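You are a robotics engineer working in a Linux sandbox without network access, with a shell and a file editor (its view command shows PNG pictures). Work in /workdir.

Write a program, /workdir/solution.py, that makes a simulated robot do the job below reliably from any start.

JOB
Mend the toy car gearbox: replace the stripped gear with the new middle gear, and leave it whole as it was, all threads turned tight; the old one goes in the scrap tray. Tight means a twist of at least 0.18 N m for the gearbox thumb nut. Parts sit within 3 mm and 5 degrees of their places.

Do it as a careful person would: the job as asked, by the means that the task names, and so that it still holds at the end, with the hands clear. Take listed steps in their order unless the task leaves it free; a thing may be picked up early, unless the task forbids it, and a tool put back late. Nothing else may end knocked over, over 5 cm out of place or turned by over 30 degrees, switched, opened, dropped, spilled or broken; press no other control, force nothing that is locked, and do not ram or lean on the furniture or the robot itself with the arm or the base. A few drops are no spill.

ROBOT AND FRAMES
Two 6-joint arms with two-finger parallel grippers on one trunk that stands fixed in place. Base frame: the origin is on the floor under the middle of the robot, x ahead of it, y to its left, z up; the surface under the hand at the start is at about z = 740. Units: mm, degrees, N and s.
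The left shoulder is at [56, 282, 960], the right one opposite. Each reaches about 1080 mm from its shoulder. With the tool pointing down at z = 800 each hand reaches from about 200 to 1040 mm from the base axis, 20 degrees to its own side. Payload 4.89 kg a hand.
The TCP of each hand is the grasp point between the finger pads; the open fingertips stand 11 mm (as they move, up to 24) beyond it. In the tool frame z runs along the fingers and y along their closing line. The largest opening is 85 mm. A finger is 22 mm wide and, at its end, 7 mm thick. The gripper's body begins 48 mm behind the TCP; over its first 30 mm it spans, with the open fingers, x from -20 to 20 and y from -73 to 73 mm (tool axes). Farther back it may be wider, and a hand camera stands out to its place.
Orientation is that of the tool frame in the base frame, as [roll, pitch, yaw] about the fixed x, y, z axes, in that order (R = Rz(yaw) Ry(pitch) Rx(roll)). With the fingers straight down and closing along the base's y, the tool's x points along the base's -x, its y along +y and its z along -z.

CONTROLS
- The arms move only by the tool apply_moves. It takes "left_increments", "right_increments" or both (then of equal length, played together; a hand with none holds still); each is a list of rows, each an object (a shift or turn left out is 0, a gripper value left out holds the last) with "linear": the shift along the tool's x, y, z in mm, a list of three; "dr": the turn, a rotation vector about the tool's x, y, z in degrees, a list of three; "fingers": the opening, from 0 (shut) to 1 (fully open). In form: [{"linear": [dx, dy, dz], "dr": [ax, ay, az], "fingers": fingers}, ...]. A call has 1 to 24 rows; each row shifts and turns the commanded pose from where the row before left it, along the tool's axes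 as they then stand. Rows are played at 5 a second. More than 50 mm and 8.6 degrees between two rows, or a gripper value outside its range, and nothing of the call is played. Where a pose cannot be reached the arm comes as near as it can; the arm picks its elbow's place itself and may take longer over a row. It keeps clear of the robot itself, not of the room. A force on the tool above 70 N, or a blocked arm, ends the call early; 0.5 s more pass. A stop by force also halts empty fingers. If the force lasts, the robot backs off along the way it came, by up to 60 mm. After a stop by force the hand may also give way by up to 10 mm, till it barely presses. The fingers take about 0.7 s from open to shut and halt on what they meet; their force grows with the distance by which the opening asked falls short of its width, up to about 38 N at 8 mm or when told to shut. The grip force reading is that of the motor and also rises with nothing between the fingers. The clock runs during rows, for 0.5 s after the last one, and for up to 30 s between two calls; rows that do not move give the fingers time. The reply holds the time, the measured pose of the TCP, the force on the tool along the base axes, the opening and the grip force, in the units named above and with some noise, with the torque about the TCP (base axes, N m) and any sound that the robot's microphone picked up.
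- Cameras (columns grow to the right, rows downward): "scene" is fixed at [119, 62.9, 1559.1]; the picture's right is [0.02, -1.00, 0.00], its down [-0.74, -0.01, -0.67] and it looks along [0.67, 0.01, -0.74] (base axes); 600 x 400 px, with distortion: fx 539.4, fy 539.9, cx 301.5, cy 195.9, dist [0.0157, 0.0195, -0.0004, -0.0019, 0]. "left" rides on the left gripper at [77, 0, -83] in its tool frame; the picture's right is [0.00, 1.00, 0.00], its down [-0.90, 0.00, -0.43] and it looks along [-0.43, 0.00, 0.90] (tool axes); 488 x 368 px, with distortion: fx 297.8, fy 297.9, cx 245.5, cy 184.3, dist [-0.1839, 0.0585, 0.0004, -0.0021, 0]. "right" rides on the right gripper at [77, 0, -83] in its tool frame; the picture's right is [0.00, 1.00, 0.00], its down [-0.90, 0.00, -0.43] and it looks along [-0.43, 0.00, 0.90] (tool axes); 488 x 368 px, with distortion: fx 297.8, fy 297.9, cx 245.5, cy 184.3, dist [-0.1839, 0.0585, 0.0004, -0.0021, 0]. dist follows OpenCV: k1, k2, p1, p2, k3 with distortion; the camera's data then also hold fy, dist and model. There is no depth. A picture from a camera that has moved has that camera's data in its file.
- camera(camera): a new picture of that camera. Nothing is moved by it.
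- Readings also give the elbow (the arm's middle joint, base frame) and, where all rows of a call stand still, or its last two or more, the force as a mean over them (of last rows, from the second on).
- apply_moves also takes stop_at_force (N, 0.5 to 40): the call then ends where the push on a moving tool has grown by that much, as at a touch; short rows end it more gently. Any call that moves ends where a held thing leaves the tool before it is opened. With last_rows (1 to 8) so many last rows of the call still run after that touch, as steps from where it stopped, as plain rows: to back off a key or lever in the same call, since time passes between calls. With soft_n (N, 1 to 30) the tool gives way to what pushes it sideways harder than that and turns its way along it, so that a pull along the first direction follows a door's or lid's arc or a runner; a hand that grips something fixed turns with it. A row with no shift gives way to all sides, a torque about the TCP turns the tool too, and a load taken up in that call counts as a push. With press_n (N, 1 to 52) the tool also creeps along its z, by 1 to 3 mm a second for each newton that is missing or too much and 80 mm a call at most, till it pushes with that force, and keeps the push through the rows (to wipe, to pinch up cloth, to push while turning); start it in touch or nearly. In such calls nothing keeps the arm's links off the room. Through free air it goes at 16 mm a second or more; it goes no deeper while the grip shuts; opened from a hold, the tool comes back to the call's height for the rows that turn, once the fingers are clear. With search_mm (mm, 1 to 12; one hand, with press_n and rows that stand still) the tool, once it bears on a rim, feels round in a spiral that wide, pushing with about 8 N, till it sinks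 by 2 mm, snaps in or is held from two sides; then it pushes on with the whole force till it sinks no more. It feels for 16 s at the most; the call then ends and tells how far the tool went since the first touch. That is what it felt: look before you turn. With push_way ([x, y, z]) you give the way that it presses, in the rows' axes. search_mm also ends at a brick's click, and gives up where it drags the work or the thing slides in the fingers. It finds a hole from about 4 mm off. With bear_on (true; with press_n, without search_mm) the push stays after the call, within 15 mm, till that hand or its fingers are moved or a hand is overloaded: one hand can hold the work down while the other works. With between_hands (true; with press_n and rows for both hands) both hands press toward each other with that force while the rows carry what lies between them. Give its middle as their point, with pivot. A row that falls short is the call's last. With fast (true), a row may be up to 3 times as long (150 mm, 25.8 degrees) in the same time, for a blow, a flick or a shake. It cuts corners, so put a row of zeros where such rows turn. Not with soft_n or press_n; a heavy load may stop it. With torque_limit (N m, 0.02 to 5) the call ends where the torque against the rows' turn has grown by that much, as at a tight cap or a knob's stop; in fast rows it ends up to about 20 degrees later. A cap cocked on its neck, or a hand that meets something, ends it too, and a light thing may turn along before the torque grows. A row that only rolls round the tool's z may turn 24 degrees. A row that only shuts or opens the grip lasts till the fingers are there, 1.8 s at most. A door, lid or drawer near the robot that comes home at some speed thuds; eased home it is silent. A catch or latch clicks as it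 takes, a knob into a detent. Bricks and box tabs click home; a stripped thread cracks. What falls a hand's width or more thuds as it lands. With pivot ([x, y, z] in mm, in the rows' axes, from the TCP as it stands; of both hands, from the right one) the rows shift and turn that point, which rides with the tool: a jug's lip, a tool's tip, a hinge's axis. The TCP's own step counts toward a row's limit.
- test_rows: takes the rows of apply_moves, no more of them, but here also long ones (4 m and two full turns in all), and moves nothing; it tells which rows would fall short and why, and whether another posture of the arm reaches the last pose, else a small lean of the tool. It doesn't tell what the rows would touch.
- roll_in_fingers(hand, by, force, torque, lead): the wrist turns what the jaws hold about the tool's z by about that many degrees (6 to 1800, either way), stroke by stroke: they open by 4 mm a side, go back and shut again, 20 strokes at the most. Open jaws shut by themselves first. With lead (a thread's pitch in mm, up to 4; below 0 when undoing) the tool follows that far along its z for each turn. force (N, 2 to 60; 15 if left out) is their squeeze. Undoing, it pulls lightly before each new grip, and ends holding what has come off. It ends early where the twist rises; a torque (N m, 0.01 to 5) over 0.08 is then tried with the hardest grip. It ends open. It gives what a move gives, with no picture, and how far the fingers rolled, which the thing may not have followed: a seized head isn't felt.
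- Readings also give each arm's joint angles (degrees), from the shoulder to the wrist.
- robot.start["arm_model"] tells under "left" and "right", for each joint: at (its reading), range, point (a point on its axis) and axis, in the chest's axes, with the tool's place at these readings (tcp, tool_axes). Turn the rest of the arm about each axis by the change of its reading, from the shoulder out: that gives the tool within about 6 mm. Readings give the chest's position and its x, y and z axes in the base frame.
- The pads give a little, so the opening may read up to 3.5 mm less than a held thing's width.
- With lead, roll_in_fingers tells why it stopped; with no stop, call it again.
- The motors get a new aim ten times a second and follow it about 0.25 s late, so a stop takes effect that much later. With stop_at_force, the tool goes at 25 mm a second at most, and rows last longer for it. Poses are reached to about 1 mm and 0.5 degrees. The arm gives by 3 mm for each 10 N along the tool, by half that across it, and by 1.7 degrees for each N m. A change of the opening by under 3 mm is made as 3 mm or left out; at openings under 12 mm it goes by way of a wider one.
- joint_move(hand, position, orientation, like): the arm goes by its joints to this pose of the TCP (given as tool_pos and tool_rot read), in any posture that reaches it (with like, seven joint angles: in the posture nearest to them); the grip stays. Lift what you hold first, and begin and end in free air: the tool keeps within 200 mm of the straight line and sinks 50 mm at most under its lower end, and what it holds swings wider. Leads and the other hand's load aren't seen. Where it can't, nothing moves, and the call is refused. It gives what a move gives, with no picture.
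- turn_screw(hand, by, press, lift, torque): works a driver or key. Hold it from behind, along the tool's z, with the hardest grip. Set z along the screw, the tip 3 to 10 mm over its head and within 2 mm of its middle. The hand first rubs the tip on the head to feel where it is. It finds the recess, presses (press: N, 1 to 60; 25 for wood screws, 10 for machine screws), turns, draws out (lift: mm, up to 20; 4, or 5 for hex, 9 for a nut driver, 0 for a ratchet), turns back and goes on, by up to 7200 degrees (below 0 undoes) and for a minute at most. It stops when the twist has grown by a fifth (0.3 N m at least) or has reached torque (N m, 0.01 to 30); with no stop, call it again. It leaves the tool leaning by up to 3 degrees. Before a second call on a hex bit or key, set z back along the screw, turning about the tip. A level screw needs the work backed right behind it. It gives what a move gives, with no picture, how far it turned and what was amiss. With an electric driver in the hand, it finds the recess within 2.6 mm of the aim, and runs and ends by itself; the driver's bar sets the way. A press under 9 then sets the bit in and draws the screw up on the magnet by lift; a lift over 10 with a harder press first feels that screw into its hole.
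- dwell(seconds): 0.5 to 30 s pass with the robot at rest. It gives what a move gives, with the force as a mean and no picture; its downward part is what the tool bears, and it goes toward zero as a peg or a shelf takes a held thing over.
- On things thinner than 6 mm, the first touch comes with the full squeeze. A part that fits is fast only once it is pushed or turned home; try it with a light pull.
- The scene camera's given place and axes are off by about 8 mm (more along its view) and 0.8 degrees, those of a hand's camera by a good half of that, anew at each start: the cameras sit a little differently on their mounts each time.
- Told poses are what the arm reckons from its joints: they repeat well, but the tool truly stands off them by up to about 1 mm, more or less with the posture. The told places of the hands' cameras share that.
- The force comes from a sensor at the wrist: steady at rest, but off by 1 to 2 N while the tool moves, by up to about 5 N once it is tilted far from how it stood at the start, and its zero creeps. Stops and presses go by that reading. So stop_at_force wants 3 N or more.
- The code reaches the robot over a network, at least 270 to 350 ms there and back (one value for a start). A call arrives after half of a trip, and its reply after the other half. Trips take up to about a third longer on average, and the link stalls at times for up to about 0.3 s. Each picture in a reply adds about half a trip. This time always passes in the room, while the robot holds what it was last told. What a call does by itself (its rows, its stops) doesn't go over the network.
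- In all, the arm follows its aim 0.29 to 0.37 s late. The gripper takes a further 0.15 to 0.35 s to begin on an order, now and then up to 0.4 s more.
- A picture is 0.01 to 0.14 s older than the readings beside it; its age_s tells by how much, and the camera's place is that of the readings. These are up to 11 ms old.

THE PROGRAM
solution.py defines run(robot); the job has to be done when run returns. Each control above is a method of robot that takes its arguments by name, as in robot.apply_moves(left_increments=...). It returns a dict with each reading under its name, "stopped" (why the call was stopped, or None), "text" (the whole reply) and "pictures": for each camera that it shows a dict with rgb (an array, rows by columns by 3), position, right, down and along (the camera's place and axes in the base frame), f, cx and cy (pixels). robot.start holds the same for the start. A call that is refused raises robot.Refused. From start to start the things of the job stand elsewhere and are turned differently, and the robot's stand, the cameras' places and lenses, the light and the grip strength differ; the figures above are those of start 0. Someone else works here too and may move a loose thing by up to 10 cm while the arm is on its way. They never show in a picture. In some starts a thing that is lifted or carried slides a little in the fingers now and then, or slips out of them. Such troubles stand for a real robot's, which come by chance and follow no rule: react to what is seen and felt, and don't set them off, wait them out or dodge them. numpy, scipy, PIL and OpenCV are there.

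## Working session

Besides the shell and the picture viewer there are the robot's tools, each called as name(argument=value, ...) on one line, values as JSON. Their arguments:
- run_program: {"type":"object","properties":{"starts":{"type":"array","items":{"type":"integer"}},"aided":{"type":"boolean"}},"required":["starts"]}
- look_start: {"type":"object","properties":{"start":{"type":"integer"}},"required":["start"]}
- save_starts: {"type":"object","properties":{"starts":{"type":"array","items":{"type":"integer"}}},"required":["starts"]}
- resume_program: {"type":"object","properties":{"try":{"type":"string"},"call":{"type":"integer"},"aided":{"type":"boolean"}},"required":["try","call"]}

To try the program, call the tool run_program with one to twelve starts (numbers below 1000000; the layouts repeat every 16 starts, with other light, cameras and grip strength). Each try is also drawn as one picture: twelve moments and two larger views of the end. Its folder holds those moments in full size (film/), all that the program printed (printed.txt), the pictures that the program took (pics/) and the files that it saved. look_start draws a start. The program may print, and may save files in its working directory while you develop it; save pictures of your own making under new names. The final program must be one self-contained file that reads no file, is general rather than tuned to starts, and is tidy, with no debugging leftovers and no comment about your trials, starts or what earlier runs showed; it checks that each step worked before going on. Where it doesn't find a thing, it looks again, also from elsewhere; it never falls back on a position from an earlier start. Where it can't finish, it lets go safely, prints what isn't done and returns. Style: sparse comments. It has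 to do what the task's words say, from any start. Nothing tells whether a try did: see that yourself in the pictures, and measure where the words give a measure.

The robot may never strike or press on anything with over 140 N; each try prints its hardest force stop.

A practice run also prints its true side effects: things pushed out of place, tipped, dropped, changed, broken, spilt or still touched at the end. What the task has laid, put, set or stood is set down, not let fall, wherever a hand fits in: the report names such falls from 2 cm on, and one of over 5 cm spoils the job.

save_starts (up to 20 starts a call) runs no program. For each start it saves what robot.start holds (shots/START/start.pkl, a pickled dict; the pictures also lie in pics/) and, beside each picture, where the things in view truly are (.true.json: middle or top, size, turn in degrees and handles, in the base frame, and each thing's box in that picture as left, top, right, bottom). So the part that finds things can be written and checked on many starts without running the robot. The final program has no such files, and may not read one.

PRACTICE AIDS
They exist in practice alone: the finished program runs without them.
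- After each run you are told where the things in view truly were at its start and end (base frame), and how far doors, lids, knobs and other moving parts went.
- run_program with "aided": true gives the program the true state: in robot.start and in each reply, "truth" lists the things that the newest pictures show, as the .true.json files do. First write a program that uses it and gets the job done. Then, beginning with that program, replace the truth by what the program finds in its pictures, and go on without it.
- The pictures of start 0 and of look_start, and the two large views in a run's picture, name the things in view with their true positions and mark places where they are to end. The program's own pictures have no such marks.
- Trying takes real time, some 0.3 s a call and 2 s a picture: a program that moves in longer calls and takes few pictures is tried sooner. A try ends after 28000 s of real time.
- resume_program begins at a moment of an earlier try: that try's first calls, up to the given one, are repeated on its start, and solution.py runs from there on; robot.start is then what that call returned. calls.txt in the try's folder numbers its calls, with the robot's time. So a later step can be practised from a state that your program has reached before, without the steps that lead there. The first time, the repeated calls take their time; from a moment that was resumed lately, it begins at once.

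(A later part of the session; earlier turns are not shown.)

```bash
            points = np.vstack([Pose(point, down(yaw)).place(shape), hand.underside(point)])
            lows.append(point[2] + (heights[cells_of(points)] - points[:, 2]).max())
        return np.array(lows)

    def room(self, without=()):
        """Distance from each cell to the nearest thing or edge."""
        free = self.bare.copy()
        for part in self.standing(without):
            free &= ~covered(part.pose, part.blocks[0][0])
        return ndimage.distance_transform_edt(free) * CELL

EOF
cat > g_job.py <<'EOF'

# ---------------------------------------------------------------- the job

HIGH = 1150.0
SURVEYS = [[(480, 330, 90), (430, 90, 180), (730, 110, 90)], [(620, 300, 180), (600, 0, 135), (760, 300, 45)]]
HOVER = 42.0
PITCH = 1.0
THREAD_TURN = 2270.0  # from the seat to the end of the stud
TIGHT = 0.235  # N m: well over the twist asked for, well under what strips the thread


class Job:
    def __init__(self, robot):
        self.hands = [Hand(robot, name) for name in ('left', 'right')]
        self.views = [View(hand, robot.start['pictures'][hand.name]) for hand in self.hands]
        outline, disc = oblong(178, 104, 4), circle(30)
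        pegs = [(circle(6, stud), 53) for stud in STUDS] + [(circle(5, DRIVE_PIN), 52), (circle(5, MIDDLE_PIN), 42)]
        gear = dict(blocks=[(disc, 8), (circle(12), 20)], handle=(0, 0, 34), width=23, opening=36, turns=range(18, 360, 36))
        self.box = Part('gearbox', CLOSED_BOX, [(outline, 12), (disc + FIRST_PIN, 32), *pegs])
        self.tray = Part('scrap tray', TRAY, [(oblong(105, 130, 10), 22)])
        self.new = Part('new gear', NEW_GEAR, seat=at(MIDDLE_PIN, 18), **gear)
        self.old = Part('stripped gear', OLD_GEAR, seat=at(MIDDLE_PIN, 18), seated=True, **gear)
        self.drive = Part('drive gear', DRIVE_GEAR, [(disc, 8), (circle(11), 32)], (0, 0, 35), 21, 36, range(0, 360, 15),
                          seat=at(DRIVE_PIN, 28), seated=True)
        self.cover = Part('cover', COVER, [(outline, 39), (circle(19, MOTOR), 98)], (*MOTOR, 72), 36.5, 58, range(0, 360, 15),
                          seat=at((0, 0), 6), seated=True)
        self.nuts = [Part('thumb nut', NUT, [(circle(13), 17)], (0, 0, 30), 25.5, 40, range(0, 360, 15),
                          seat=at(stud, 45), seated=True) for stud in STUDS]
        self.parts = [self.box, self.tray, self.new, self.old, self.drive, self.cover, *self.nuts]
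        self.bench = self.leaflet = self.main = None
        self.busy = list(self.hands)

    # ---- moving

    def withdraw(self, hand):
        if not hand.load:
            clear = hand.within_reach(at(hand.aim, max(hand.aim[2], 900)))
            hand.go((clear, hand.yaw), (hand.within_reach(at(hand.aim, HIGH)), hand.yaw), (at((400, 520 * hand.side), HIGH), 180))
        self.busy = [other for other in self.busy if other is not hand]

    def use(self, hand):
        for other in self.busy:
            if other is not hand:
                self.withdraw(other)
        self.busy = [hand]
        return hand

    def travel(self, hand, goal, yaw, gap=None):
        """Go to goal over everything in the way; a load is carried low."""
        start, goal = hand.aim, hand.within_reach(goal)
        first, last = (hand.wrist_yaw(p, hand.wrist(p, a)) for p, a in ((start, hand.yaw), (goal, yaw)))
        n = int(max(apart(start, goal) / 12, abs(last - first) / 7.5)) + 2
        points, yaws = np.linspace(start, goal, n), np.linspace(first, last, n)
        need = self.bench.lowest(hand, zip(points, yaws), max(gap or 0, hand.gap)) + (6 if hand.load else 10)
        need = ndimage.maximum_filter1d(need, 3)
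        if hand.load:
            run = apart(points, start)
            points[:, 2] = np.maximum(start[2] - run, goal[2] - run[::-1])
        z = np.maximum(points[:, 2], np.minimum(np.maximum.accumulate(need), np.maximum.accumulate(need[::-1])[::-1]))
        stops = [(hand.within_reach(at(point, height)), a) for point, height, a in zip(points, z, yaws)]
        if not hand.load and abs(last - first) / n < 2.5:
            stops = stops[:-1:3] + stops[-1:]
        if hand.go(*stops, step=15 if hand.load else 40, gap=gap):
            raise Setback(f'the {hand.name} arm was stopped on its way')

    def best_yaw(self, hand, point, yaws, gap, without=(), liked=None):
        """Of the yaws, one that the wrist allows and that leaves room at point, near the liked one."""
        yaws = np.array([yaw for yaw in yaws if abs(hand.wrist(point, yaw)) < WRIST_RANGE - 10])
        room = point[2] - self.bench.lowest(hand, [(point, yaw) for yaw in yaws], gap, without)
        effort = abs(hand.wrist(point, yaws) - hand.wrist(hand.aim, hand.yaw)) / 400
        if liked is not None:
            effort = effort + abs(wrap(yaws - liked[0], liked[1])) / 15
        return yaws[np.argmax(np.minimum(room, 4) * 3 - effort)]

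    # ---- seeing

    def place_box(self, pose):
        self.box.pose = pose
        for part in self.parts:
            if part.seated:
                part.pose = self.seat_of(part)

    def seat_of(self, part):
        return self.box.pose @ Pose(part.seat, np.eye(3))

    def survey(self):
        wanted = {self.box: np.arange(0, 360, 5), self.new: [0], self.tray: np.arange(0, 180, 5)}
        middle, span = np.array([650.0, 0]), (420, 480)
        for stands in SURVEYS:
            for hand in self.hands:
                self.use(hand).go((hand.within_reach(at(hand.aim, HIGH)), hand.yaw))
                for x, y, yaw in stands:
                    hand.go((hand.within_reach(at((x, y * hand.side), HIGH)), yaw * hand.side))
                    self.views.append(hand.look())
            found = {part: search(self.views, part.model, middle, span, 4, yaws) for part, yaws in wanted.items()}
            missing = [part.name for part, (_, score) in found.items() if score < 0.3]
            if not missing:
                break
        else:
            raise Trouble(f'found no {" and no ".join(missing)}')
        self.new.pose, self.tray.pose = found[self.new][0], found[self.tray][0]
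        self.place_box(found[self.box][0])
        leaflet, score = search(self.views, LEAFLET, middle, span, 6, np.arange(0, 360, 2))
        self.leaflet = leaflet if score > 0.3 else None
        self.bench = Bench(self.views, self.parts, self.leaflet)

    def calibrate(self, hand):
        """Learn how the hand's camera sits, from four sides of the gearbox."""
        for _ in range(3):
            views, box = [], self.box.pose
            for yaw in sorted(box.yaw + np.arange(0, 360, 90), key=lambda yaw: hand.wrist(box.origin, yaw)):
                yaw = hand.wrist_yaw(box.origin, np.clip(hand.wrist(box.origin, yaw), -WRIST_RANGE, WRIST_RANGE))
                self.travel(self.use(hand), at(box.origin, 930 if len(views) % 2 else 870), yaw, FULL_GAP)
                views.append(hand.look())
            pose, score = search(views, self.box.model, box.origin, 130, 2, np.arange(0, 360, 3))
            pose, share = fit(views, self.box.model, pose, reaches=(16, 10, 6, 3, 2), mount=(5, 5, 5, 0.6, 0.6, 0.6))
            if score > 0.3 and share > 0.55:
                self.place_box(pose)
                hand.calibrated = True
                return views
            hand.mount = np.zeros(6)
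            self.look_about(hand, self.box)
        raise Trouble(f'could not calibrate the {hand.name} camera')

    def refine(self, views, part, pose):
        model = part.model
        if model.edges[0].shade in ('dark', 'grey'):
            return fit(views, model, pose, reaches=(8, 5, 3, 2))
        spin = (TOOTH / 2, TOOTH / 8) if model.period else (0, 0)
        pose = settle(views, model, pose, spread((3, 0.75), (3, 0.75), (0, 0), (0, 0), (0, 0), spin))
        if model.period > TOOTH:
            pose = fit(views, model, pose, reaches=(2,))[0]
            pose = settle(views, model, pose, [np.r_[0, 0, 0, 0, 0, k * TOOTH] for k in range(-7, 7)])
        return fit(views, model, pose, (20, 20, 0, 0, 0, 20 if model.period else 0), reaches=(2.5, 2))

    def spot(self, views, part, span=130):
        """Look for the part in the views, near where it was. Tells whether it is there."""
        was = part.pose
        yaws = was.yaw + (np.arange(-45, 46, 3) if part.model.edges[0].shade in ('dark', 'grey') else np.zeros(1))
        twins = [(other.pose.origin, 15) for other in self.bench.standing([part]) if other.model is part.model]
        pose, score = search(views, part.model, was.origin, span, 2, yaws, was.origin[2], twins)
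        tries = [self.refine(views, part, start) for start in ([pose, was] if score > 0.3 else [was])]
        pose, share = max(tries, key=lambda found: found[1])
        if share < 0.55:
            return False
        if part is self.box:
            self.place_box(pose)
        part.pose = pose
        return True

    def look_about(self, hand, part):
        """Find a part that is not where it was, from higher up and from other sides."""
        was = part.pose.origin
        for z, wrist in ((980, 0), (980, 100), (1060, -100)):
            self.travel(hand, at(was, z), hand.wrist_yaw(was, wrist), None if hand.load else FULL_GAP)
            if self.spot([self.scene_view(hand)], part, 240):
                return
        raise Trouble(f'lost sight of the {part.name}')

    def scene_view(self, hand):
        view = hand.look()
        if hand.load:
            self.check_grip(view, hand.load)
            view.hide((view.tool @ hand.load.grip).place(hand.load.corners), 4)
        return view

    def check_grip(self, view, part):
        """Measure how the part sits in the fingers."""
        if part is self.old:
            return
        pose, frame = view.tool @ part.grip, view.tool.axes
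        spin = 2 if part.model.period else 0
        pose, share = fit([view], part.model, pose, (1, 0.5, 0.7, 0.3, 1, spin), frame, (3, 2, 2))
        if share > 0.4:
            part.grip = view.tool.inverse() @ pose

    def inspect(self, hand, part, height=130):
        """Look at the gearbox or the tray from above."""
        for _ in range(3):
            was = part.pose.origin
            point = hand.within_reach(at(was, TABLE + height))
            self.travel(hand, point, self.best_yaw(hand, point, part.pose.yaw + np.arange(0, 360, 45), FULL_GAP), FULL_GAP)
            view = hand.look()
            if not self.spot([view], part):
                self.look_about(hand, part)
            elif apart(part.pose.origin, was) < 25:
                return view
        raise Setback(f'the {part.name} does not stay in view')

    # ---- taking and putting

    def hand_for(self, *points):
        """The main hand if it reaches all the points, else the other one if that does."""
        for hand in sorted(self.hands, key=lambda hand: hand is not self.main):
            if min(hand.spare(point, 830) for point in points) > 0:
                return hand
        return None

    def take_hold(self, hand, part):
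        """Find the part, come down round it and shut the fingers."""
        if not self.use(hand).calibrated:
            self.calibrate(hand)
        for _ in range(5):
            handle = part.pose.place(part.handle)
            if hand.spare(handle, 830) < -3:
                raise Setback(f'the {part.name} is out of reach')
            own = [part] + ([self.box] + [p for p in self.parts if p.seated] if part.seated else [])
            liked = (self.box.pose.yaw, 180) if part.seated else None
            liked = (part.pose.yaw, 360) if part is self.cover else None if part.model is NUT else liked
            yaw = self.best_yaw(hand, handle, part.pose.yaw + np.array(part.turns), part.opening, own, liked)
            self.travel(hand, handle + UP * HOVER, yaw, part.opening)
            view, target = hand.look(), self.box if part.seated else part
            if not self.spot([view], target):
                self.look_about(hand, target)
            elif apart(part.pose.place(part.handle), handle) < 12:
                break
        else:
            raise Setback(f'the {part.name} does not stay in view')
        turn = min(part.turns, key=lambda turn: abs(wrap(part.pose.yaw + turn - yaw)))
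        grip, handle = part.grip_at(turn), part.pose.place(part.handle)
        hand.idle_force = hand.force
        hand.go((at(handle, min(hand.aim[2], handle[2] + HOVER)), part.pose.yaw + turn), step=15)
        if not hand.lower(handle[2] + 14, step=5):
            hand.steer(grip, part.pose)
            hand.lower(handle[2], step=3)
        if hand.pose.origin[2] > handle[2] + 2.5:
            hand.shift(UP * 30)
            raise Setback(f'the fingers met something over the {part.name}')
        hand.fingers(0)
        if abs(hand.gap - part.width) > 2.5:
            hand.fingers(part.opening)
            hand.shift(UP * HOVER)
            raise Setback(f'the fingers did not close on the {part.name}')

    def lift(self, hand, part):
        grip = hand.pose.inverse() @ part.pose
        grip.origin[1] -= grip.place(part.handle)[1]
        part.grip, part.seated, hand.load = grip, False, part
        clear = self.bench.lowest(hand, [(hand.aim, hand.yaw)], hand.gap)[0] + 7
        if hand.go((at(hand.aim, max(clear, hand.aim[2] + 8)), hand.yaw), step=6):
            raise Setback(f'the {part.name} does not come up')

    def let_go(self, hand, rise=HOVER):
        part, hand.load = hand.load, None
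        pose, part.grip = hand.pose @ part.grip, None
        part.pose = Pose.flat(pose.origin, pose.yaw, pose.origin[2])
        hand.fingers(part.opening)
        hand.shift(UP * rise, step=15)

    def bring(self, hand, target, above):
        """Carry the load till it hangs that far above the target pose, or higher if things are in the way."""
        tool = target @ hand.load.grip.inverse()
        self.travel(hand, tool.origin + UP * above, tool.yaw)

    def touch_down(self, hand, target):
        """Lower the load onto the target pose. Returns how far above it the load stopped."""
        def above():
            return (hand.pose @ hand.load.grip).origin[2] - target.origin[2]
        hand.lower(hand.aim[2] - above() - 2.5)
        return above()

    def free_spot(self, hands, part, near, yaws):
        """A pose on the bare table, near that point, where the hands can put the part and take it again."""
        room = self.bench.room([part])
        if part.model is NUT and self.cover.seated:
            kept = self.free_spot(hands, self.cover, self.box.pose.origin, self.box.pose.yaw + np.arange(-90, 91, 15))
            room = np.minimum(room, ndimage.distance_transform_edt(~covered(kept, self.cover.blocks[0][0])) * CELL)
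        places = CELLS[::2, ::2][room[::2, ::2] > 20]
        lanes = np.vstack([np.linspace(self.box.pose.origin, other.pose.origin, 12) for other in (self.new, self.tray)])
        in_lane = ndimage.distance_transform_edt(~np.any([apart(CELLS, point) < 10 for point in lanes], 0)) * CELL
        options = []
        for yaw in yaws:
            axes = turned(UP * yaw)[:2, :2]
            under = cells_of(places[:, None] + part.footprint @ axes.T)
            margin, lane = room[under].min(1), in_lane[under].min(1)
            handles = places + axes @ part.handle[:2]
            spare = np.min([hand.spare(handles, 850) for hand in hands], 0)
            cost = apart(places, near) + abs(yaw - np.median(yaws)) + 5 * np.maximum(38 - margin, 0) + 1.5 * np.maximum(35 - lane, 0)
            cost += 2 * np.maximum(40 - spare, 0)
            options += [(cost[k], Pose.flat(places[k], yaw)) for k in np.argsort(np.where((margin > 14) & (spare > 0), cost, np.inf))[:60:4]
                        if margin[k] > 14 and spare[k] > 0]
        for _, pose in sorted(options, key=lambda option: option[0]):
            tool = pose @ (part.grip or part.grip_at(0)).inverse()
            if (abs(hands[0].wrist(tool.origin, tool.yaw)) < WRIST_RANGE - 10
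                    and self.bench.lowest(hands[0], [(tool.origin, tool.yaw)], part.opening, [part])[0] < tool.origin[2] + 2):
                return pose
        raise Trouble(f'no room on the table for the {part.name}')

    def set_aside(self, hand, hands=None):
        """Put the load on the table, where those hands reach it."""
        part = hand.load
        for _ in range(3):
            now = hand.pose @ part.grip
            turns = np.arange(-90, 91, 15 if part is self.cover else 45)
            target = self.free_spot(hands or [hand], part, now.origin, now.yaw + turns)
            self.bring(hand, target, 10)
            if self.touch_down(hand, target) < 7:
                self.let_go(hand)
                part.pose.origin[2] = TABLE
                return
            self.bench.bare &= ~covered(target, part.blocks[0][0])
            hand.shift(UP * 15)
        raise Trouble(f'could not set the {part.name} down')

    def fetch(self, part, goal):
        """Take the part with a hand that also reaches goal, passing it over the table if need be."""
        handle = part.pose.place(part.handle)
        hand = self.hand_for(handle, goal)
        if not hand:
            giver, hand = self.hand_for(handle), self.hand_for(goal)
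            if not giver or not hand:
                raise Trouble(f'the {part.name} or its place is out of reach')
            self.take_hold(giver, part)
            self.lift(giver, part)
            self.set_aside(giver, [giver, hand])
        self.take_hold(hand, part)
        self.lift(hand, part)
        return hand

    def persist(self, step, *args):
        """Do a step, and again after each setback."""
        for _ in range(8):
            try:
                return step(*args)
            except Setback as setback:
                print(f'{setback}; trying again')
                self.free_hands()
        raise Trouble('too many setbacks')

    def free_hands(self):
        for hand in self.hands:
            try:
                if hand.load:
                    self.set_aside(hand)
            except Dropped:
                part = hand.load
                self.let_go(hand)
                part.pose.origin[2] = TABLE

    # ---- threads

    def free_arc(self, hand):
        """The wrist angles between which the hand can turn on the spot."""
        wrists = np.arange(-WRIST_RANGE, WRIST_RANGE + 1, 6)
        own = [self.box] + [part for part in self.parts if part.seated or part in self.nuts]
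        room = hand.aim[2] - self.bench.lowest(hand, [(hand.aim, hand.wrist_yaw(hand.aim, w)) for w in wrists], 36, own)
        arcs, count = ndimage.label(room > 8)
        if not count:
            raise Trouble('no room to turn the thumb nut')
        free = wrists[arcs == arcs[np.argmin(abs(wrists - hand.wrist(hand.aim, hand.yaw)) + 1e3 * (arcs == 0))]]
        return free[0], free[-1]

    def regrip(self, hand, wrist, centre):
        """Open, swing the wrist to that angle and shut again with the TCP at centre."""
        shift = hand.aim_axes.T @ (centre - hand.aim)
        turn = hand.wrist(hand.aim, hand.yaw) - wrist
        hand.play([{'linear': (shift * UP).tolist()}, {'fingers': 34 / FULL_GAP}, {'linear': (shift * (1 - UP)).tolist()},
                   *hand.roll_rows(turn), {}, {}])
        hand.idle_force = hand.force

    def clamp(self, hand, nut, push):
        hand.play([{'fingers': 0}, {'linear': [0, 0, float(push * GIVE[2])]}, {}, {}])
        if abs(hand.gap - nut.width) > 2.5:
            hand.fingers(nut.opening)
            hand.shift(UP * HOVER)
            raise Setback('the fingers lost the thumb nut')

    def unscrew(self, nut):
        """Undo the nut in long strokes of the wrist; ends holding it over its stud."""
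        hand = self.hand_for(nut.pose.origin)
        if not hand:
            raise Trouble('the thumb nut is out of reach')
        self.take_hold(hand, nut)
        low, high = self.free_arc(hand)
        centre, done = nut.pose.place(nut.handle), 0.0
        while done < THREAD_TURN + 1400:
            self.regrip(hand, low, centre + UP * PITCH * min(done, THREAD_TURN) / 360)
            turn = high - low
            self.clamp(hand, nut, -turn / 360 * PITCH / GIVE[2] / 2 if done else 11)
            if not done:
                # Pressed down, the gearbox does not turn with the nut while that is tight.
                hand.play(hand.roll_rows(-48, 6) + [{'linear': [0, 0, float(-12 * GIVE[2])]}])
                turn -= 48
            hand.play(hand.roll_rows(-turn))
            done += high - low
            if done > THREAD_TURN + 200:
                hand.shift(UP * 4, step=2, still=3)
                if hand.force[2] - hand.idle_force[2] > -1.6:
                    nut.pose = Pose.flat(hand.pose.origin, 0, hand.pose.origin[2] - nut.handle[2])
                    self.lift(hand, nut)
                    return hand
                hand.shift(-UP * 4, step=2)
        raise Trouble('the thumb nut does not come off')

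    def run_down(self, hand, nut):
        """Turn the nut from the stud's end till it meets the cover."""
        low, high = self.free_arc(hand)
        seat, done = self.seat_of(nut).place(nut.handle), 0.0
        while done < THREAD_TURN + 1800:
            self.regrip(hand, high, seat + UP * PITCH * max(THREAD_TURN + 100 - done, 0) / 360)
            self.clamp(hand, nut, 5)
            quick = np.clip(THREAD_TURN - 350 - done, 0, high - low)
            for turn, step in ((quick, 24), (high - low - quick, 5)):
                if turn and hand.play(hand.roll_rows(turn, step), torque_limit=0.12 if step > 5 else 0.09):
                    return
            done += high - low
        hand.fingers(nut.opening)
        raise Setback('the thumb nut does not take on its thread')

    def tighten(self, hand, nut):
        """Press the gearbox to the table through the nut, and turn in small steps till the twist is there."""
        low, high = self.free_arc(hand)
        seat = self.seat_of(nut).place(nut.handle)
        for push in (11, 13, 15, 15):
            self.regrip(hand, min(high, max(hand.wrist(hand.aim, hand.yaw), low + 110)), at(hand.aim, seat[2]))
            zero = hand.twist(5)
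            self.clamp(hand, nut, push)
            twist, done = 0.0, 0.0
            while twist < TIGHT and done < 70 and hand.pose.origin[2] > seat[2] - 4:
                step = np.clip((TIGHT + 0.02 - twist) * 65, 3, 9)
                hand.play(hand.roll_rows(step, 4.5))
                twist, done = hand.twist(1 if twist < 0.05 else 3) - zero, done + step
            hand.play([{'linear': [0, 0, -2], 'dr': [0, 0, -3]}])
            if twist >= TIGHT and hand.pose.origin[2] > seat[2] - 4:
                hand.fingers(nut.opening)
                hand.shift(UP * HOVER, step=15)
                return
        raise Trouble('the thumb nut does not get tight')

    # ---- steps

    def remove(self, part):
        if part.seated:
            hand = self.unscrew(part) if part.model is NUT else self.fetch(part, part.pose.origin)
            self.set_aside(hand)

    def scrap(self):
        hand = self.fetch(self.old, self.tray_spot(self.hand_for(self.tray.pose.origin) or self.main))
        for _ in range(3):
            was = self.tray.pose.origin
            target = Pose.flat(self.tray_spot(hand), 0, TABLE + 4)
            point = target.origin + UP * self.old.handle[2]
            yaw = self.best_yaw(hand, point, range(0, 360, 15), self.old.opening, [self.tray])
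            self.travel(hand, point + UP * 45, yaw)
            if not self.spot([self.scene_view(hand)], self.tray):
                self.look_about(hand, self.tray)
            elif apart(self.tray.pose.origin, was) < 25:
                break
        target = Pose.flat(self.tray_spot(hand), (hand.pose @ self.old.grip).yaw, TABLE + 4)
        hand.steer(self.old.grip, target)
        if self.touch_down(hand, target) > 7:
            hand.shift(UP * 25)
            raise Setback('the stripped gear does not go into the tray')
        self.let_go(hand)

    def tray_spot(self, hand):
        spots = self.tray.pose.place(at(grid([0, -10, 10], [0, -10, 10, -20, 20]), 0))
        return spots[np.argmax(np.minimum(hand.spare(spots, 830), 15))]

    def put_in(self, part):
        """Bring the part to its seat in the gearbox. Returns the hand, which still holds it."""
        hand = self.fetch(part, self.seat_of(part).place(part.handle))
        for _ in range(4):
            target = self.aligned_seat(hand, part)
            self.bring(hand, target, 0)
            view = self.scene_view(hand)
            if part is not self.cover and not self.spot([view], self.box):
                self.look_about(hand, self.box)
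                continue
            was, target = target, self.aligned_seat(hand, part)
            if apart(was.origin, target.origin) > 8:
                continue
            hand.steer(part.grip, target)
            if self.touch_down(hand, target) < (3 if part.model is not NUT else 7.6):
                return hand
            hand.go((at(hand.aim, view.tool.origin[2]), hand.yaw), step=6)
        raise Setback(f'the {part.name} does not go into its place')

    def aligned_seat(self, hand, part):
        """The part's seat, turned in any way that looks the same and suits the hand."""
        seat, period = self.seat_of(part), part.model.period
        offset = (hand.pose @ part.grip).yaw - hand.pose.yaw
        turns = np.arange(0, 360, 15 if part.model is NUT else TOOTH if period <= 180 else 360)
        if len(turns) > 1:
            gear = part.model is not NUT
            if part is self.new:
                turns = turns[abs(wrap(turns, 36)) < 6]
            yaw = self.best_yaw(hand, seat.place(part.handle), seat.yaw + turns - offset, part.opening,
                                [self.box] + [p for p in self.parts if p.seated], (seat.yaw, 180) if gear else None)
            return Pose.flat(seat.origin, yaw + offset, seat.origin[2])
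        return seat

    def install(self, part):
        hand = self.put_in(part)
        if part.model is NUT:
            hand.load, part.grip = None, None
            part.seated, part.pose = True, self.seat_of(part)
            self.run_down(hand, part)
            self.tighten(hand, part)
        else:
            self.let_go(hand)
            part.seated = True
        if part is self.cover:
            self.box.model = COVERED_BOX
        self.inspect(hand, self.box)

    def work(self):
        self.survey()
        self.main = max(self.hands, key=lambda hand: min(hand.spare(part.pose.place(part.handle), 830)
                                                         for part in (self.cover, self.drive, *self.nuts)))
        self.bench = Bench(self.views + self.calibrate(self.main), self.parts, self.leaflet)
        self.box.model = COVERED_BOX
        for part in (*self.nuts, self.cover):
            self.persist(self.remove, part)
        self.box.model = OPEN_BOX
        self.persist(self.remove, self.drive)
        self.persist(self.scrap)
        for part in (self.new, self.drive, self.cover, *self.nuts):
            self.persist(self.install, part)


def run(robot):
    job = Job(robot)
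    try:
        job.work()
    except Trouble as trouble:
        print(f'Not done: {trouble}')
        job.free_hands()
    for hand in job.busy:
        job.withdraw(hand)
EOF
cat > y_hooks.py <<'EOF'


# ======== development hooks (not part of the final program)
def _p(p): return '(%.1f %.1f %.1f y%.1f t%.1f)' % (*p.origin, p.yaw, p.tilt) if p is not None else None
_names = {id(v): k for k, v in list(globals().items()) if isinstance(v, Model)}
def _hook(name, show):
    f = globals()[name]
    def g(*a, **k):
        r = f(*a, **k); SPY.note('   ', name, show(a, k, r)); return r
    globals()[name] = g
_hook('fit', lambda a, k, r: '%s %s -> %s share %.2f' % (_names.get(id(a[1])), _p(a[2]), _p(r[0]), r[1]))
_hook('search', lambda a, k, r: '%s -> %s score %.2f' % (_names.get(id(a[1])), _p(r[0]), r[1]))
def _method(name):
    f = getattr(Job, name)
    def g(self, *a, **k):
        tag = name + ' ' + ' '.join(getattr(x, 'name', '') for x in a if hasattr(x, 'name'))
        SPY.note('>>', tag); old, SPY.tag = SPY.tag, ('calib' if name == 'calibrate' else tag)
        try: return f(self, *a, **k)
        except (Setback, Trouble) as e: SPY.note('!!', name, repr(e)); raise
        finally: SPY.tag = old
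    setattr(Job, name, g)
for _n in ('survey', 'calibrate', 'look_about', 'inspect', 'take_hold', 'lift', 'set_aside', 'unscrew', 'run_down', 'tighten', 'scrap', 'put_in', 'let_go', 'touch_down'):
    if hasattr(Job, _n): _method(_n)
_cg = Job.check_grip
def _cg2(self, view, part):
    SPY.shots[-1].update(held=part.name, grip=(part.grip.origin.copy(), part.grip.axes.copy()))
    return _cg(self, view, part)
Job.check_grip = _cg2
_lk = Hand.look
def _lk2(self):
    v = _lk(self); SPY.shots[-1].update(mount=self.mount.copy(), calibrated=self.calibrated); return v
Hand.look = _lk2
EOF
cat > /workdir/dev/build.sh <<'EOF'
#!/bin/bash
cd /workdir/src
if [ "$1" = final ]; then cat [a-x]_*.py > ../solution.py; else cat [a-z]_*.py > ../solution.py; fi
cd ..; python3 -c "import solution" && wc -l solution.py
EOF
chmod +x /workdir/dev/build.sh; /workdir/dev/build.sh; python3 -m pyflakes /workdir/solution.py 2>&1 | head
```

```text
1257 solution.py
python3.13: No module named pyflakes
```

```bash
cd /workdir && ls && wc -l src/*.py && cat src/a_head.py src/b_hand.py
```

```text
dev
pics
runs
shots
solution.py
src
start0
   86 src/a_head.py
  169 src/b_hand.py
   82 src/c_view.py
  115 src/d_models.py
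  116 src/e_fit.py
   96 src/f_bench.py
  530 src/g_job.py
   32 src/y_hooks.py
   31 src/z_debug.py
 1257 total
"""Replace the stripped middle gear of the toy car gearbox. Units: mm, degrees, N."""
from dataclasses import dataclass

import cv2
import numpy as np
from scipy import ndimage
from scipy.spatial.transform import Rotation

TABLE = 740.0
UP = np.array([0.0, 0.0, 1.0])


class Trouble(Exception):
    """The job cannot go on."""


class Setback(Exception):
    """A step failed and can be tried again."""


class Dropped(Setback):
    pass


def wrap(angle, period=360.0):
    return (angle + period / 2) % period - period / 2


def way(yaw):
    yaw = np.radians(yaw)
    return np.stack([np.cos(yaw), np.sin(yaw)], -1)


def turned(rotvec):
    return Rotation.from_rotvec(rotvec, degrees=True).as_matrix()


def rotvec(axes):
    return Rotation.from_matrix(axes).as_rotvec(degrees=True)


def down(yaw):
    """Axes of a tool that points down, with its camera toward yaw."""
    c, s = way(yaw)
    return np.array([[c, s, 0], [s, -c, 0], [0, 0, -1.0]])


def yaw_of(axes):
    return np.degrees(np.arctan2(axes[1, 0], axes[0, 0]))


def at(xy, z):
    xy = np.asarray(xy, float)[..., :2]
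    return np.concatenate([xy, np.broadcast_to(np.asarray(z, float)[..., None], xy.shape[:-1] + (1,))], -1)


def apart(a, b):
    return np.linalg.norm(np.asarray(a)[..., :2] - np.asarray(b)[..., :2], axis=-1)


@dataclass
class Pose:
    origin: np.ndarray
    axes: np.ndarray

    @staticmethod
    def flat(xy, yaw, z=TABLE):
        return Pose(at(xy, z), turned(UP * yaw))

    @property
    def yaw(self):
        return yaw_of(self.axes)

    @property
    def tilt(self):
        return np.degrees(np.arccos(min(abs(self.axes[2, 2]), 1)))

    def place(self, points):
        return np.asarray(points, float) @ self.axes.T + self.origin

    def inverse(self):
        return Pose(-self.origin @ self.axes, self.axes.T)

    def __matmul__(self, other):
        return Pose(self.place(other.origin), self.axes @ other.axes)


# ---------------------------------------------------------------- arms

UPPER_ARM, FOREARM, WRIST_ASIDE, WRIST_OUT, WRIST_UP, SHOULDER_Z = 425.0, 392.0, 134.0, 100.0, 242.0, 960.0
WRIST_RANGE = 168.0
FULL_GAP = 85.0
GIVE = np.array([0.15, 0.15, 0.3])  # mm per N


class Hand:
    """One arm, always pointing down. Rows add to the commanded pose, so that pose is tracked here."""

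    def __init__(self, robot, name):
        self.robot, self.name, self.reply = robot, name, robot.start
        self.side = 1 if name == 'left' else -1
        self.base = np.array(robot.start['arm_model'][name]['point'][0][:2], float)
        self.aim, self.aim_axes = self.pose.origin, self.pose.axes
        self.mount = np.zeros(6)  # how the camera sits off its told place
        self.calibrated = False
        self.load = None
        self.idle_force = np.zeros(3)

    def read(self, key):
        return np.array(self.reply[f'{self.name}_{key}'], float)

    @property
    def pose(self):
        return Pose(self.read('tool_pos'), Rotation.from_euler('xyz', self.read('tool_rot'), degrees=True).as_matrix())

    @property
    def yaw(self):
        return yaw_of(self.aim_axes)

    @property
    def gap(self):
        return float(self.read('finger_gap'))

    @property
    def force(self):
        return self.read('mean force' if f'{self.name}_mean force' in self.reply else 'wrist_force')

    def heading(self, point):
        """Direction of the arm's plane when the tool is at point."""
        d = np.asarray(point)[..., :2] - self.base
        aside = np.arcsin(np.minimum(WRIST_ASIDE / np.linalg.norm(d, axis=-1), 1))
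        return np.degrees(np.arctan2(d[..., 1], d[..., 0]) + self.side * aside)

    def wrist(self, point, yaw):
        return wrap(yaw - 180 - self.heading(point))

    def wrist_yaw(self, point, wrist):
        return self.heading(point) + 180 + wrist

    def radius(self, z):
        """How far from its base the arm holds the tool at height z without being stretched out."""
        out = np.sqrt((UPPER_ARM + FOREARM - 8) ** 2 - (z + WRIST_UP - SHOULDER_Z) ** 2)
        return np.hypot(out + WRIST_OUT, WRIST_ASIDE)

    def spare(self, point, z):
        """Reach to spare at point; negative where it is too far or too near."""
        r = apart(point, self.base)
        return np.minimum(self.radius(z) - r, r - 300)

    def within_reach(self, point):
        d = point[:2] - self.base
        return at(self.base + d * min(1, self.radius(point[2]) / np.linalg.norm(d)), point[2])

    def underside(self, point):
        """Points along the bottom of the wrist, forearm and upper arm when the tool is at point."""
        ahead = at(way(self.heading(point)), 0)
        inward = self.side * np.cross(ahead, UP)
        shoulder = at(self.base, SHOULDER_Z)
        out, up = (point - shoulder) @ ahead - WRIST_OUT, point[2] + WRIST_UP - SHOULDER_Z
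        far = np.hypot(out, up)
        rise = np.arctan2(up, out) + np.arccos(np.clip((UPPER_ARM ** 2 + far ** 2 - FOREARM ** 2) / (2 * UPPER_ARM * far), -1, 1))
        elbow = shoulder + UPPER_ARM * (np.cos(rise) * ahead + np.sin(rise) * UP)
        wrist = shoulder + out * ahead + up * UP
        middle = np.vstack([np.linspace(shoulder, elbow, 16) + 138 * inward, np.linspace(elbow, wrist, 14),
                            np.linspace(wrist, wrist + WRIST_ASIDE * inward, 4)])
        return np.vstack([middle - 55 * UP] + [middle - 30 * UP + 50 * d for d in (ahead, -ahead, inward, -inward)])

    def play(self, rows, **options):
        """Play rows in as few calls as possible. Returns why the arm stopped early, if it did."""
        for first in range(0, len(rows), 24):
            chunk = rows[first:first + 24]
            self.reply = self.robot.apply_moves(**{f'{self.name}_increments': chunk}, **options)
            self.track(chunk)
            if self.load and self.gap < self.load.width - 6:
                raise Dropped(f'the {self.load.name} slipped out of the fingers')
            if self.reply['stopped']:
                return self.reply['stopped']
        return None

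    def track(self, rows):
        position, axes = self.pose.origin - GIVE * (self.force - self.idle_force), self.pose.axes
        path = [(self.aim, self.aim_axes)]
        for row in rows:
            p, r = path[-1]
            shift, turn = np.array(row.get('linear', [0, 0, 0])), np.array(row.get('dr', [0, 0, 0]))
            shares = np.linspace(0, 1, 41)[1:] if self.reply['stopped'] else [1]
            path += [(p + r @ shift * k, r @ turned(turn * k)) for k in shares]
        p, r = path[-1]
        if self.reply['stopped']:
            p, r = min(path, key=lambda q: np.linalg.norm(q[0] - position) + np.linalg.norm(rotvec(q[1].T @ axes)))
        shift, turn = position - p, rotvec(r.T @ axes)
        self.aim = p + shift * (1 if np.linalg.norm(shift) > 2.5 else 0.2)
        self.aim_axes = r @ turned(turn * (1 if np.linalg.norm(turn) > 2.5 else 0.2))

    def go(self, *stops, step=40.0, gap=None, still=1, **options):
        """Straight lines through stops, each a (point, yaw)."""
        p, r = self.aim, self.aim_axes
        a = self.wrist_yaw(p, self.wrist(p, self.yaw))
        rows = []
        for point, yaw in stops:
            b = self.wrist_yaw(point, np.clip(self.wrist(point, yaw), -WRIST_RANGE - 4, WRIST_RANGE + 4))
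            n = int(np.ceil(max(np.linalg.norm(point - p) / step, abs(b - a) / 8, 1e-3)))
            for q, axes in zip(np.linspace(p, point, n + 1)[1:], map(down, np.linspace(a, b, n + 1)[1:])):
                rows.append({'linear': (r.T @ (q - p)).tolist(), 'dr': rotvec(r.T @ axes).tolist()})
                p, r = q, axes
            a = b
        if gap is not None:
            rows[0]['fingers'] = gap / FULL_GAP
        return self.play(rows + [{}] * still, **options)

    def shift(self, by, **options):
        return self.go((self.aim + by, self.yaw), **options)

    def lower(self, z, step=2.0):
        """Go straight down to z, or till something is touched."""
        return self.go((at(self.aim, z), self.yaw), step=step, still=2, stop_at_force=4)

    def steer(self, grip, target):
        """Bring what sits at grip in the tool's frame over the target pose, correcting by the readings."""
        for _ in range(3):
            now = self.pose @ grip
            turn = wrap(target.yaw - now.yaw)
            if apart(now.origin, target.origin) < 0.35 and abs(turn) < 0.3:
                break
            aim = target.origin + turned(UP * turn) @ (self.aim - now.origin)
            self.go((at(aim, self.aim[2]), self.yaw + turn), step=10)

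    def rest(self):
        self.play([{}, {}])

    def twist(self, readings=3):
        """Mean torque about the upright."""
        torques = []
        for _ in range(readings):
            self.rest()
            torques.append(self.read('ft_torque')[2])
        return np.mean(torques)

    def look(self):
        return View(self, self.robot.camera(camera=self.name)['pictures'][self.name])

    def fingers(self, gap):
        self.play([{'fingers': gap / FULL_GAP}, {}, {}])

    @staticmethod
    def roll_rows(angle, step=24.0):
        """Rows that turn the tool clockwise as seen from above."""
        n = int(np.ceil(abs(angle) / step))
        return [{'dr': [0, 0, float(angle / n)]} for _ in range(n)]

    def swing(self, yaw):
        """Turn on the spot, within the wrist's range."""
        target = np.clip(self.wrist(self.aim, yaw), -WRIST_RANGE - 4, WRIST_RANGE + 4)
        return self.play(self.roll_rows(self.wrist(self.aim, self.yaw) - target))
```

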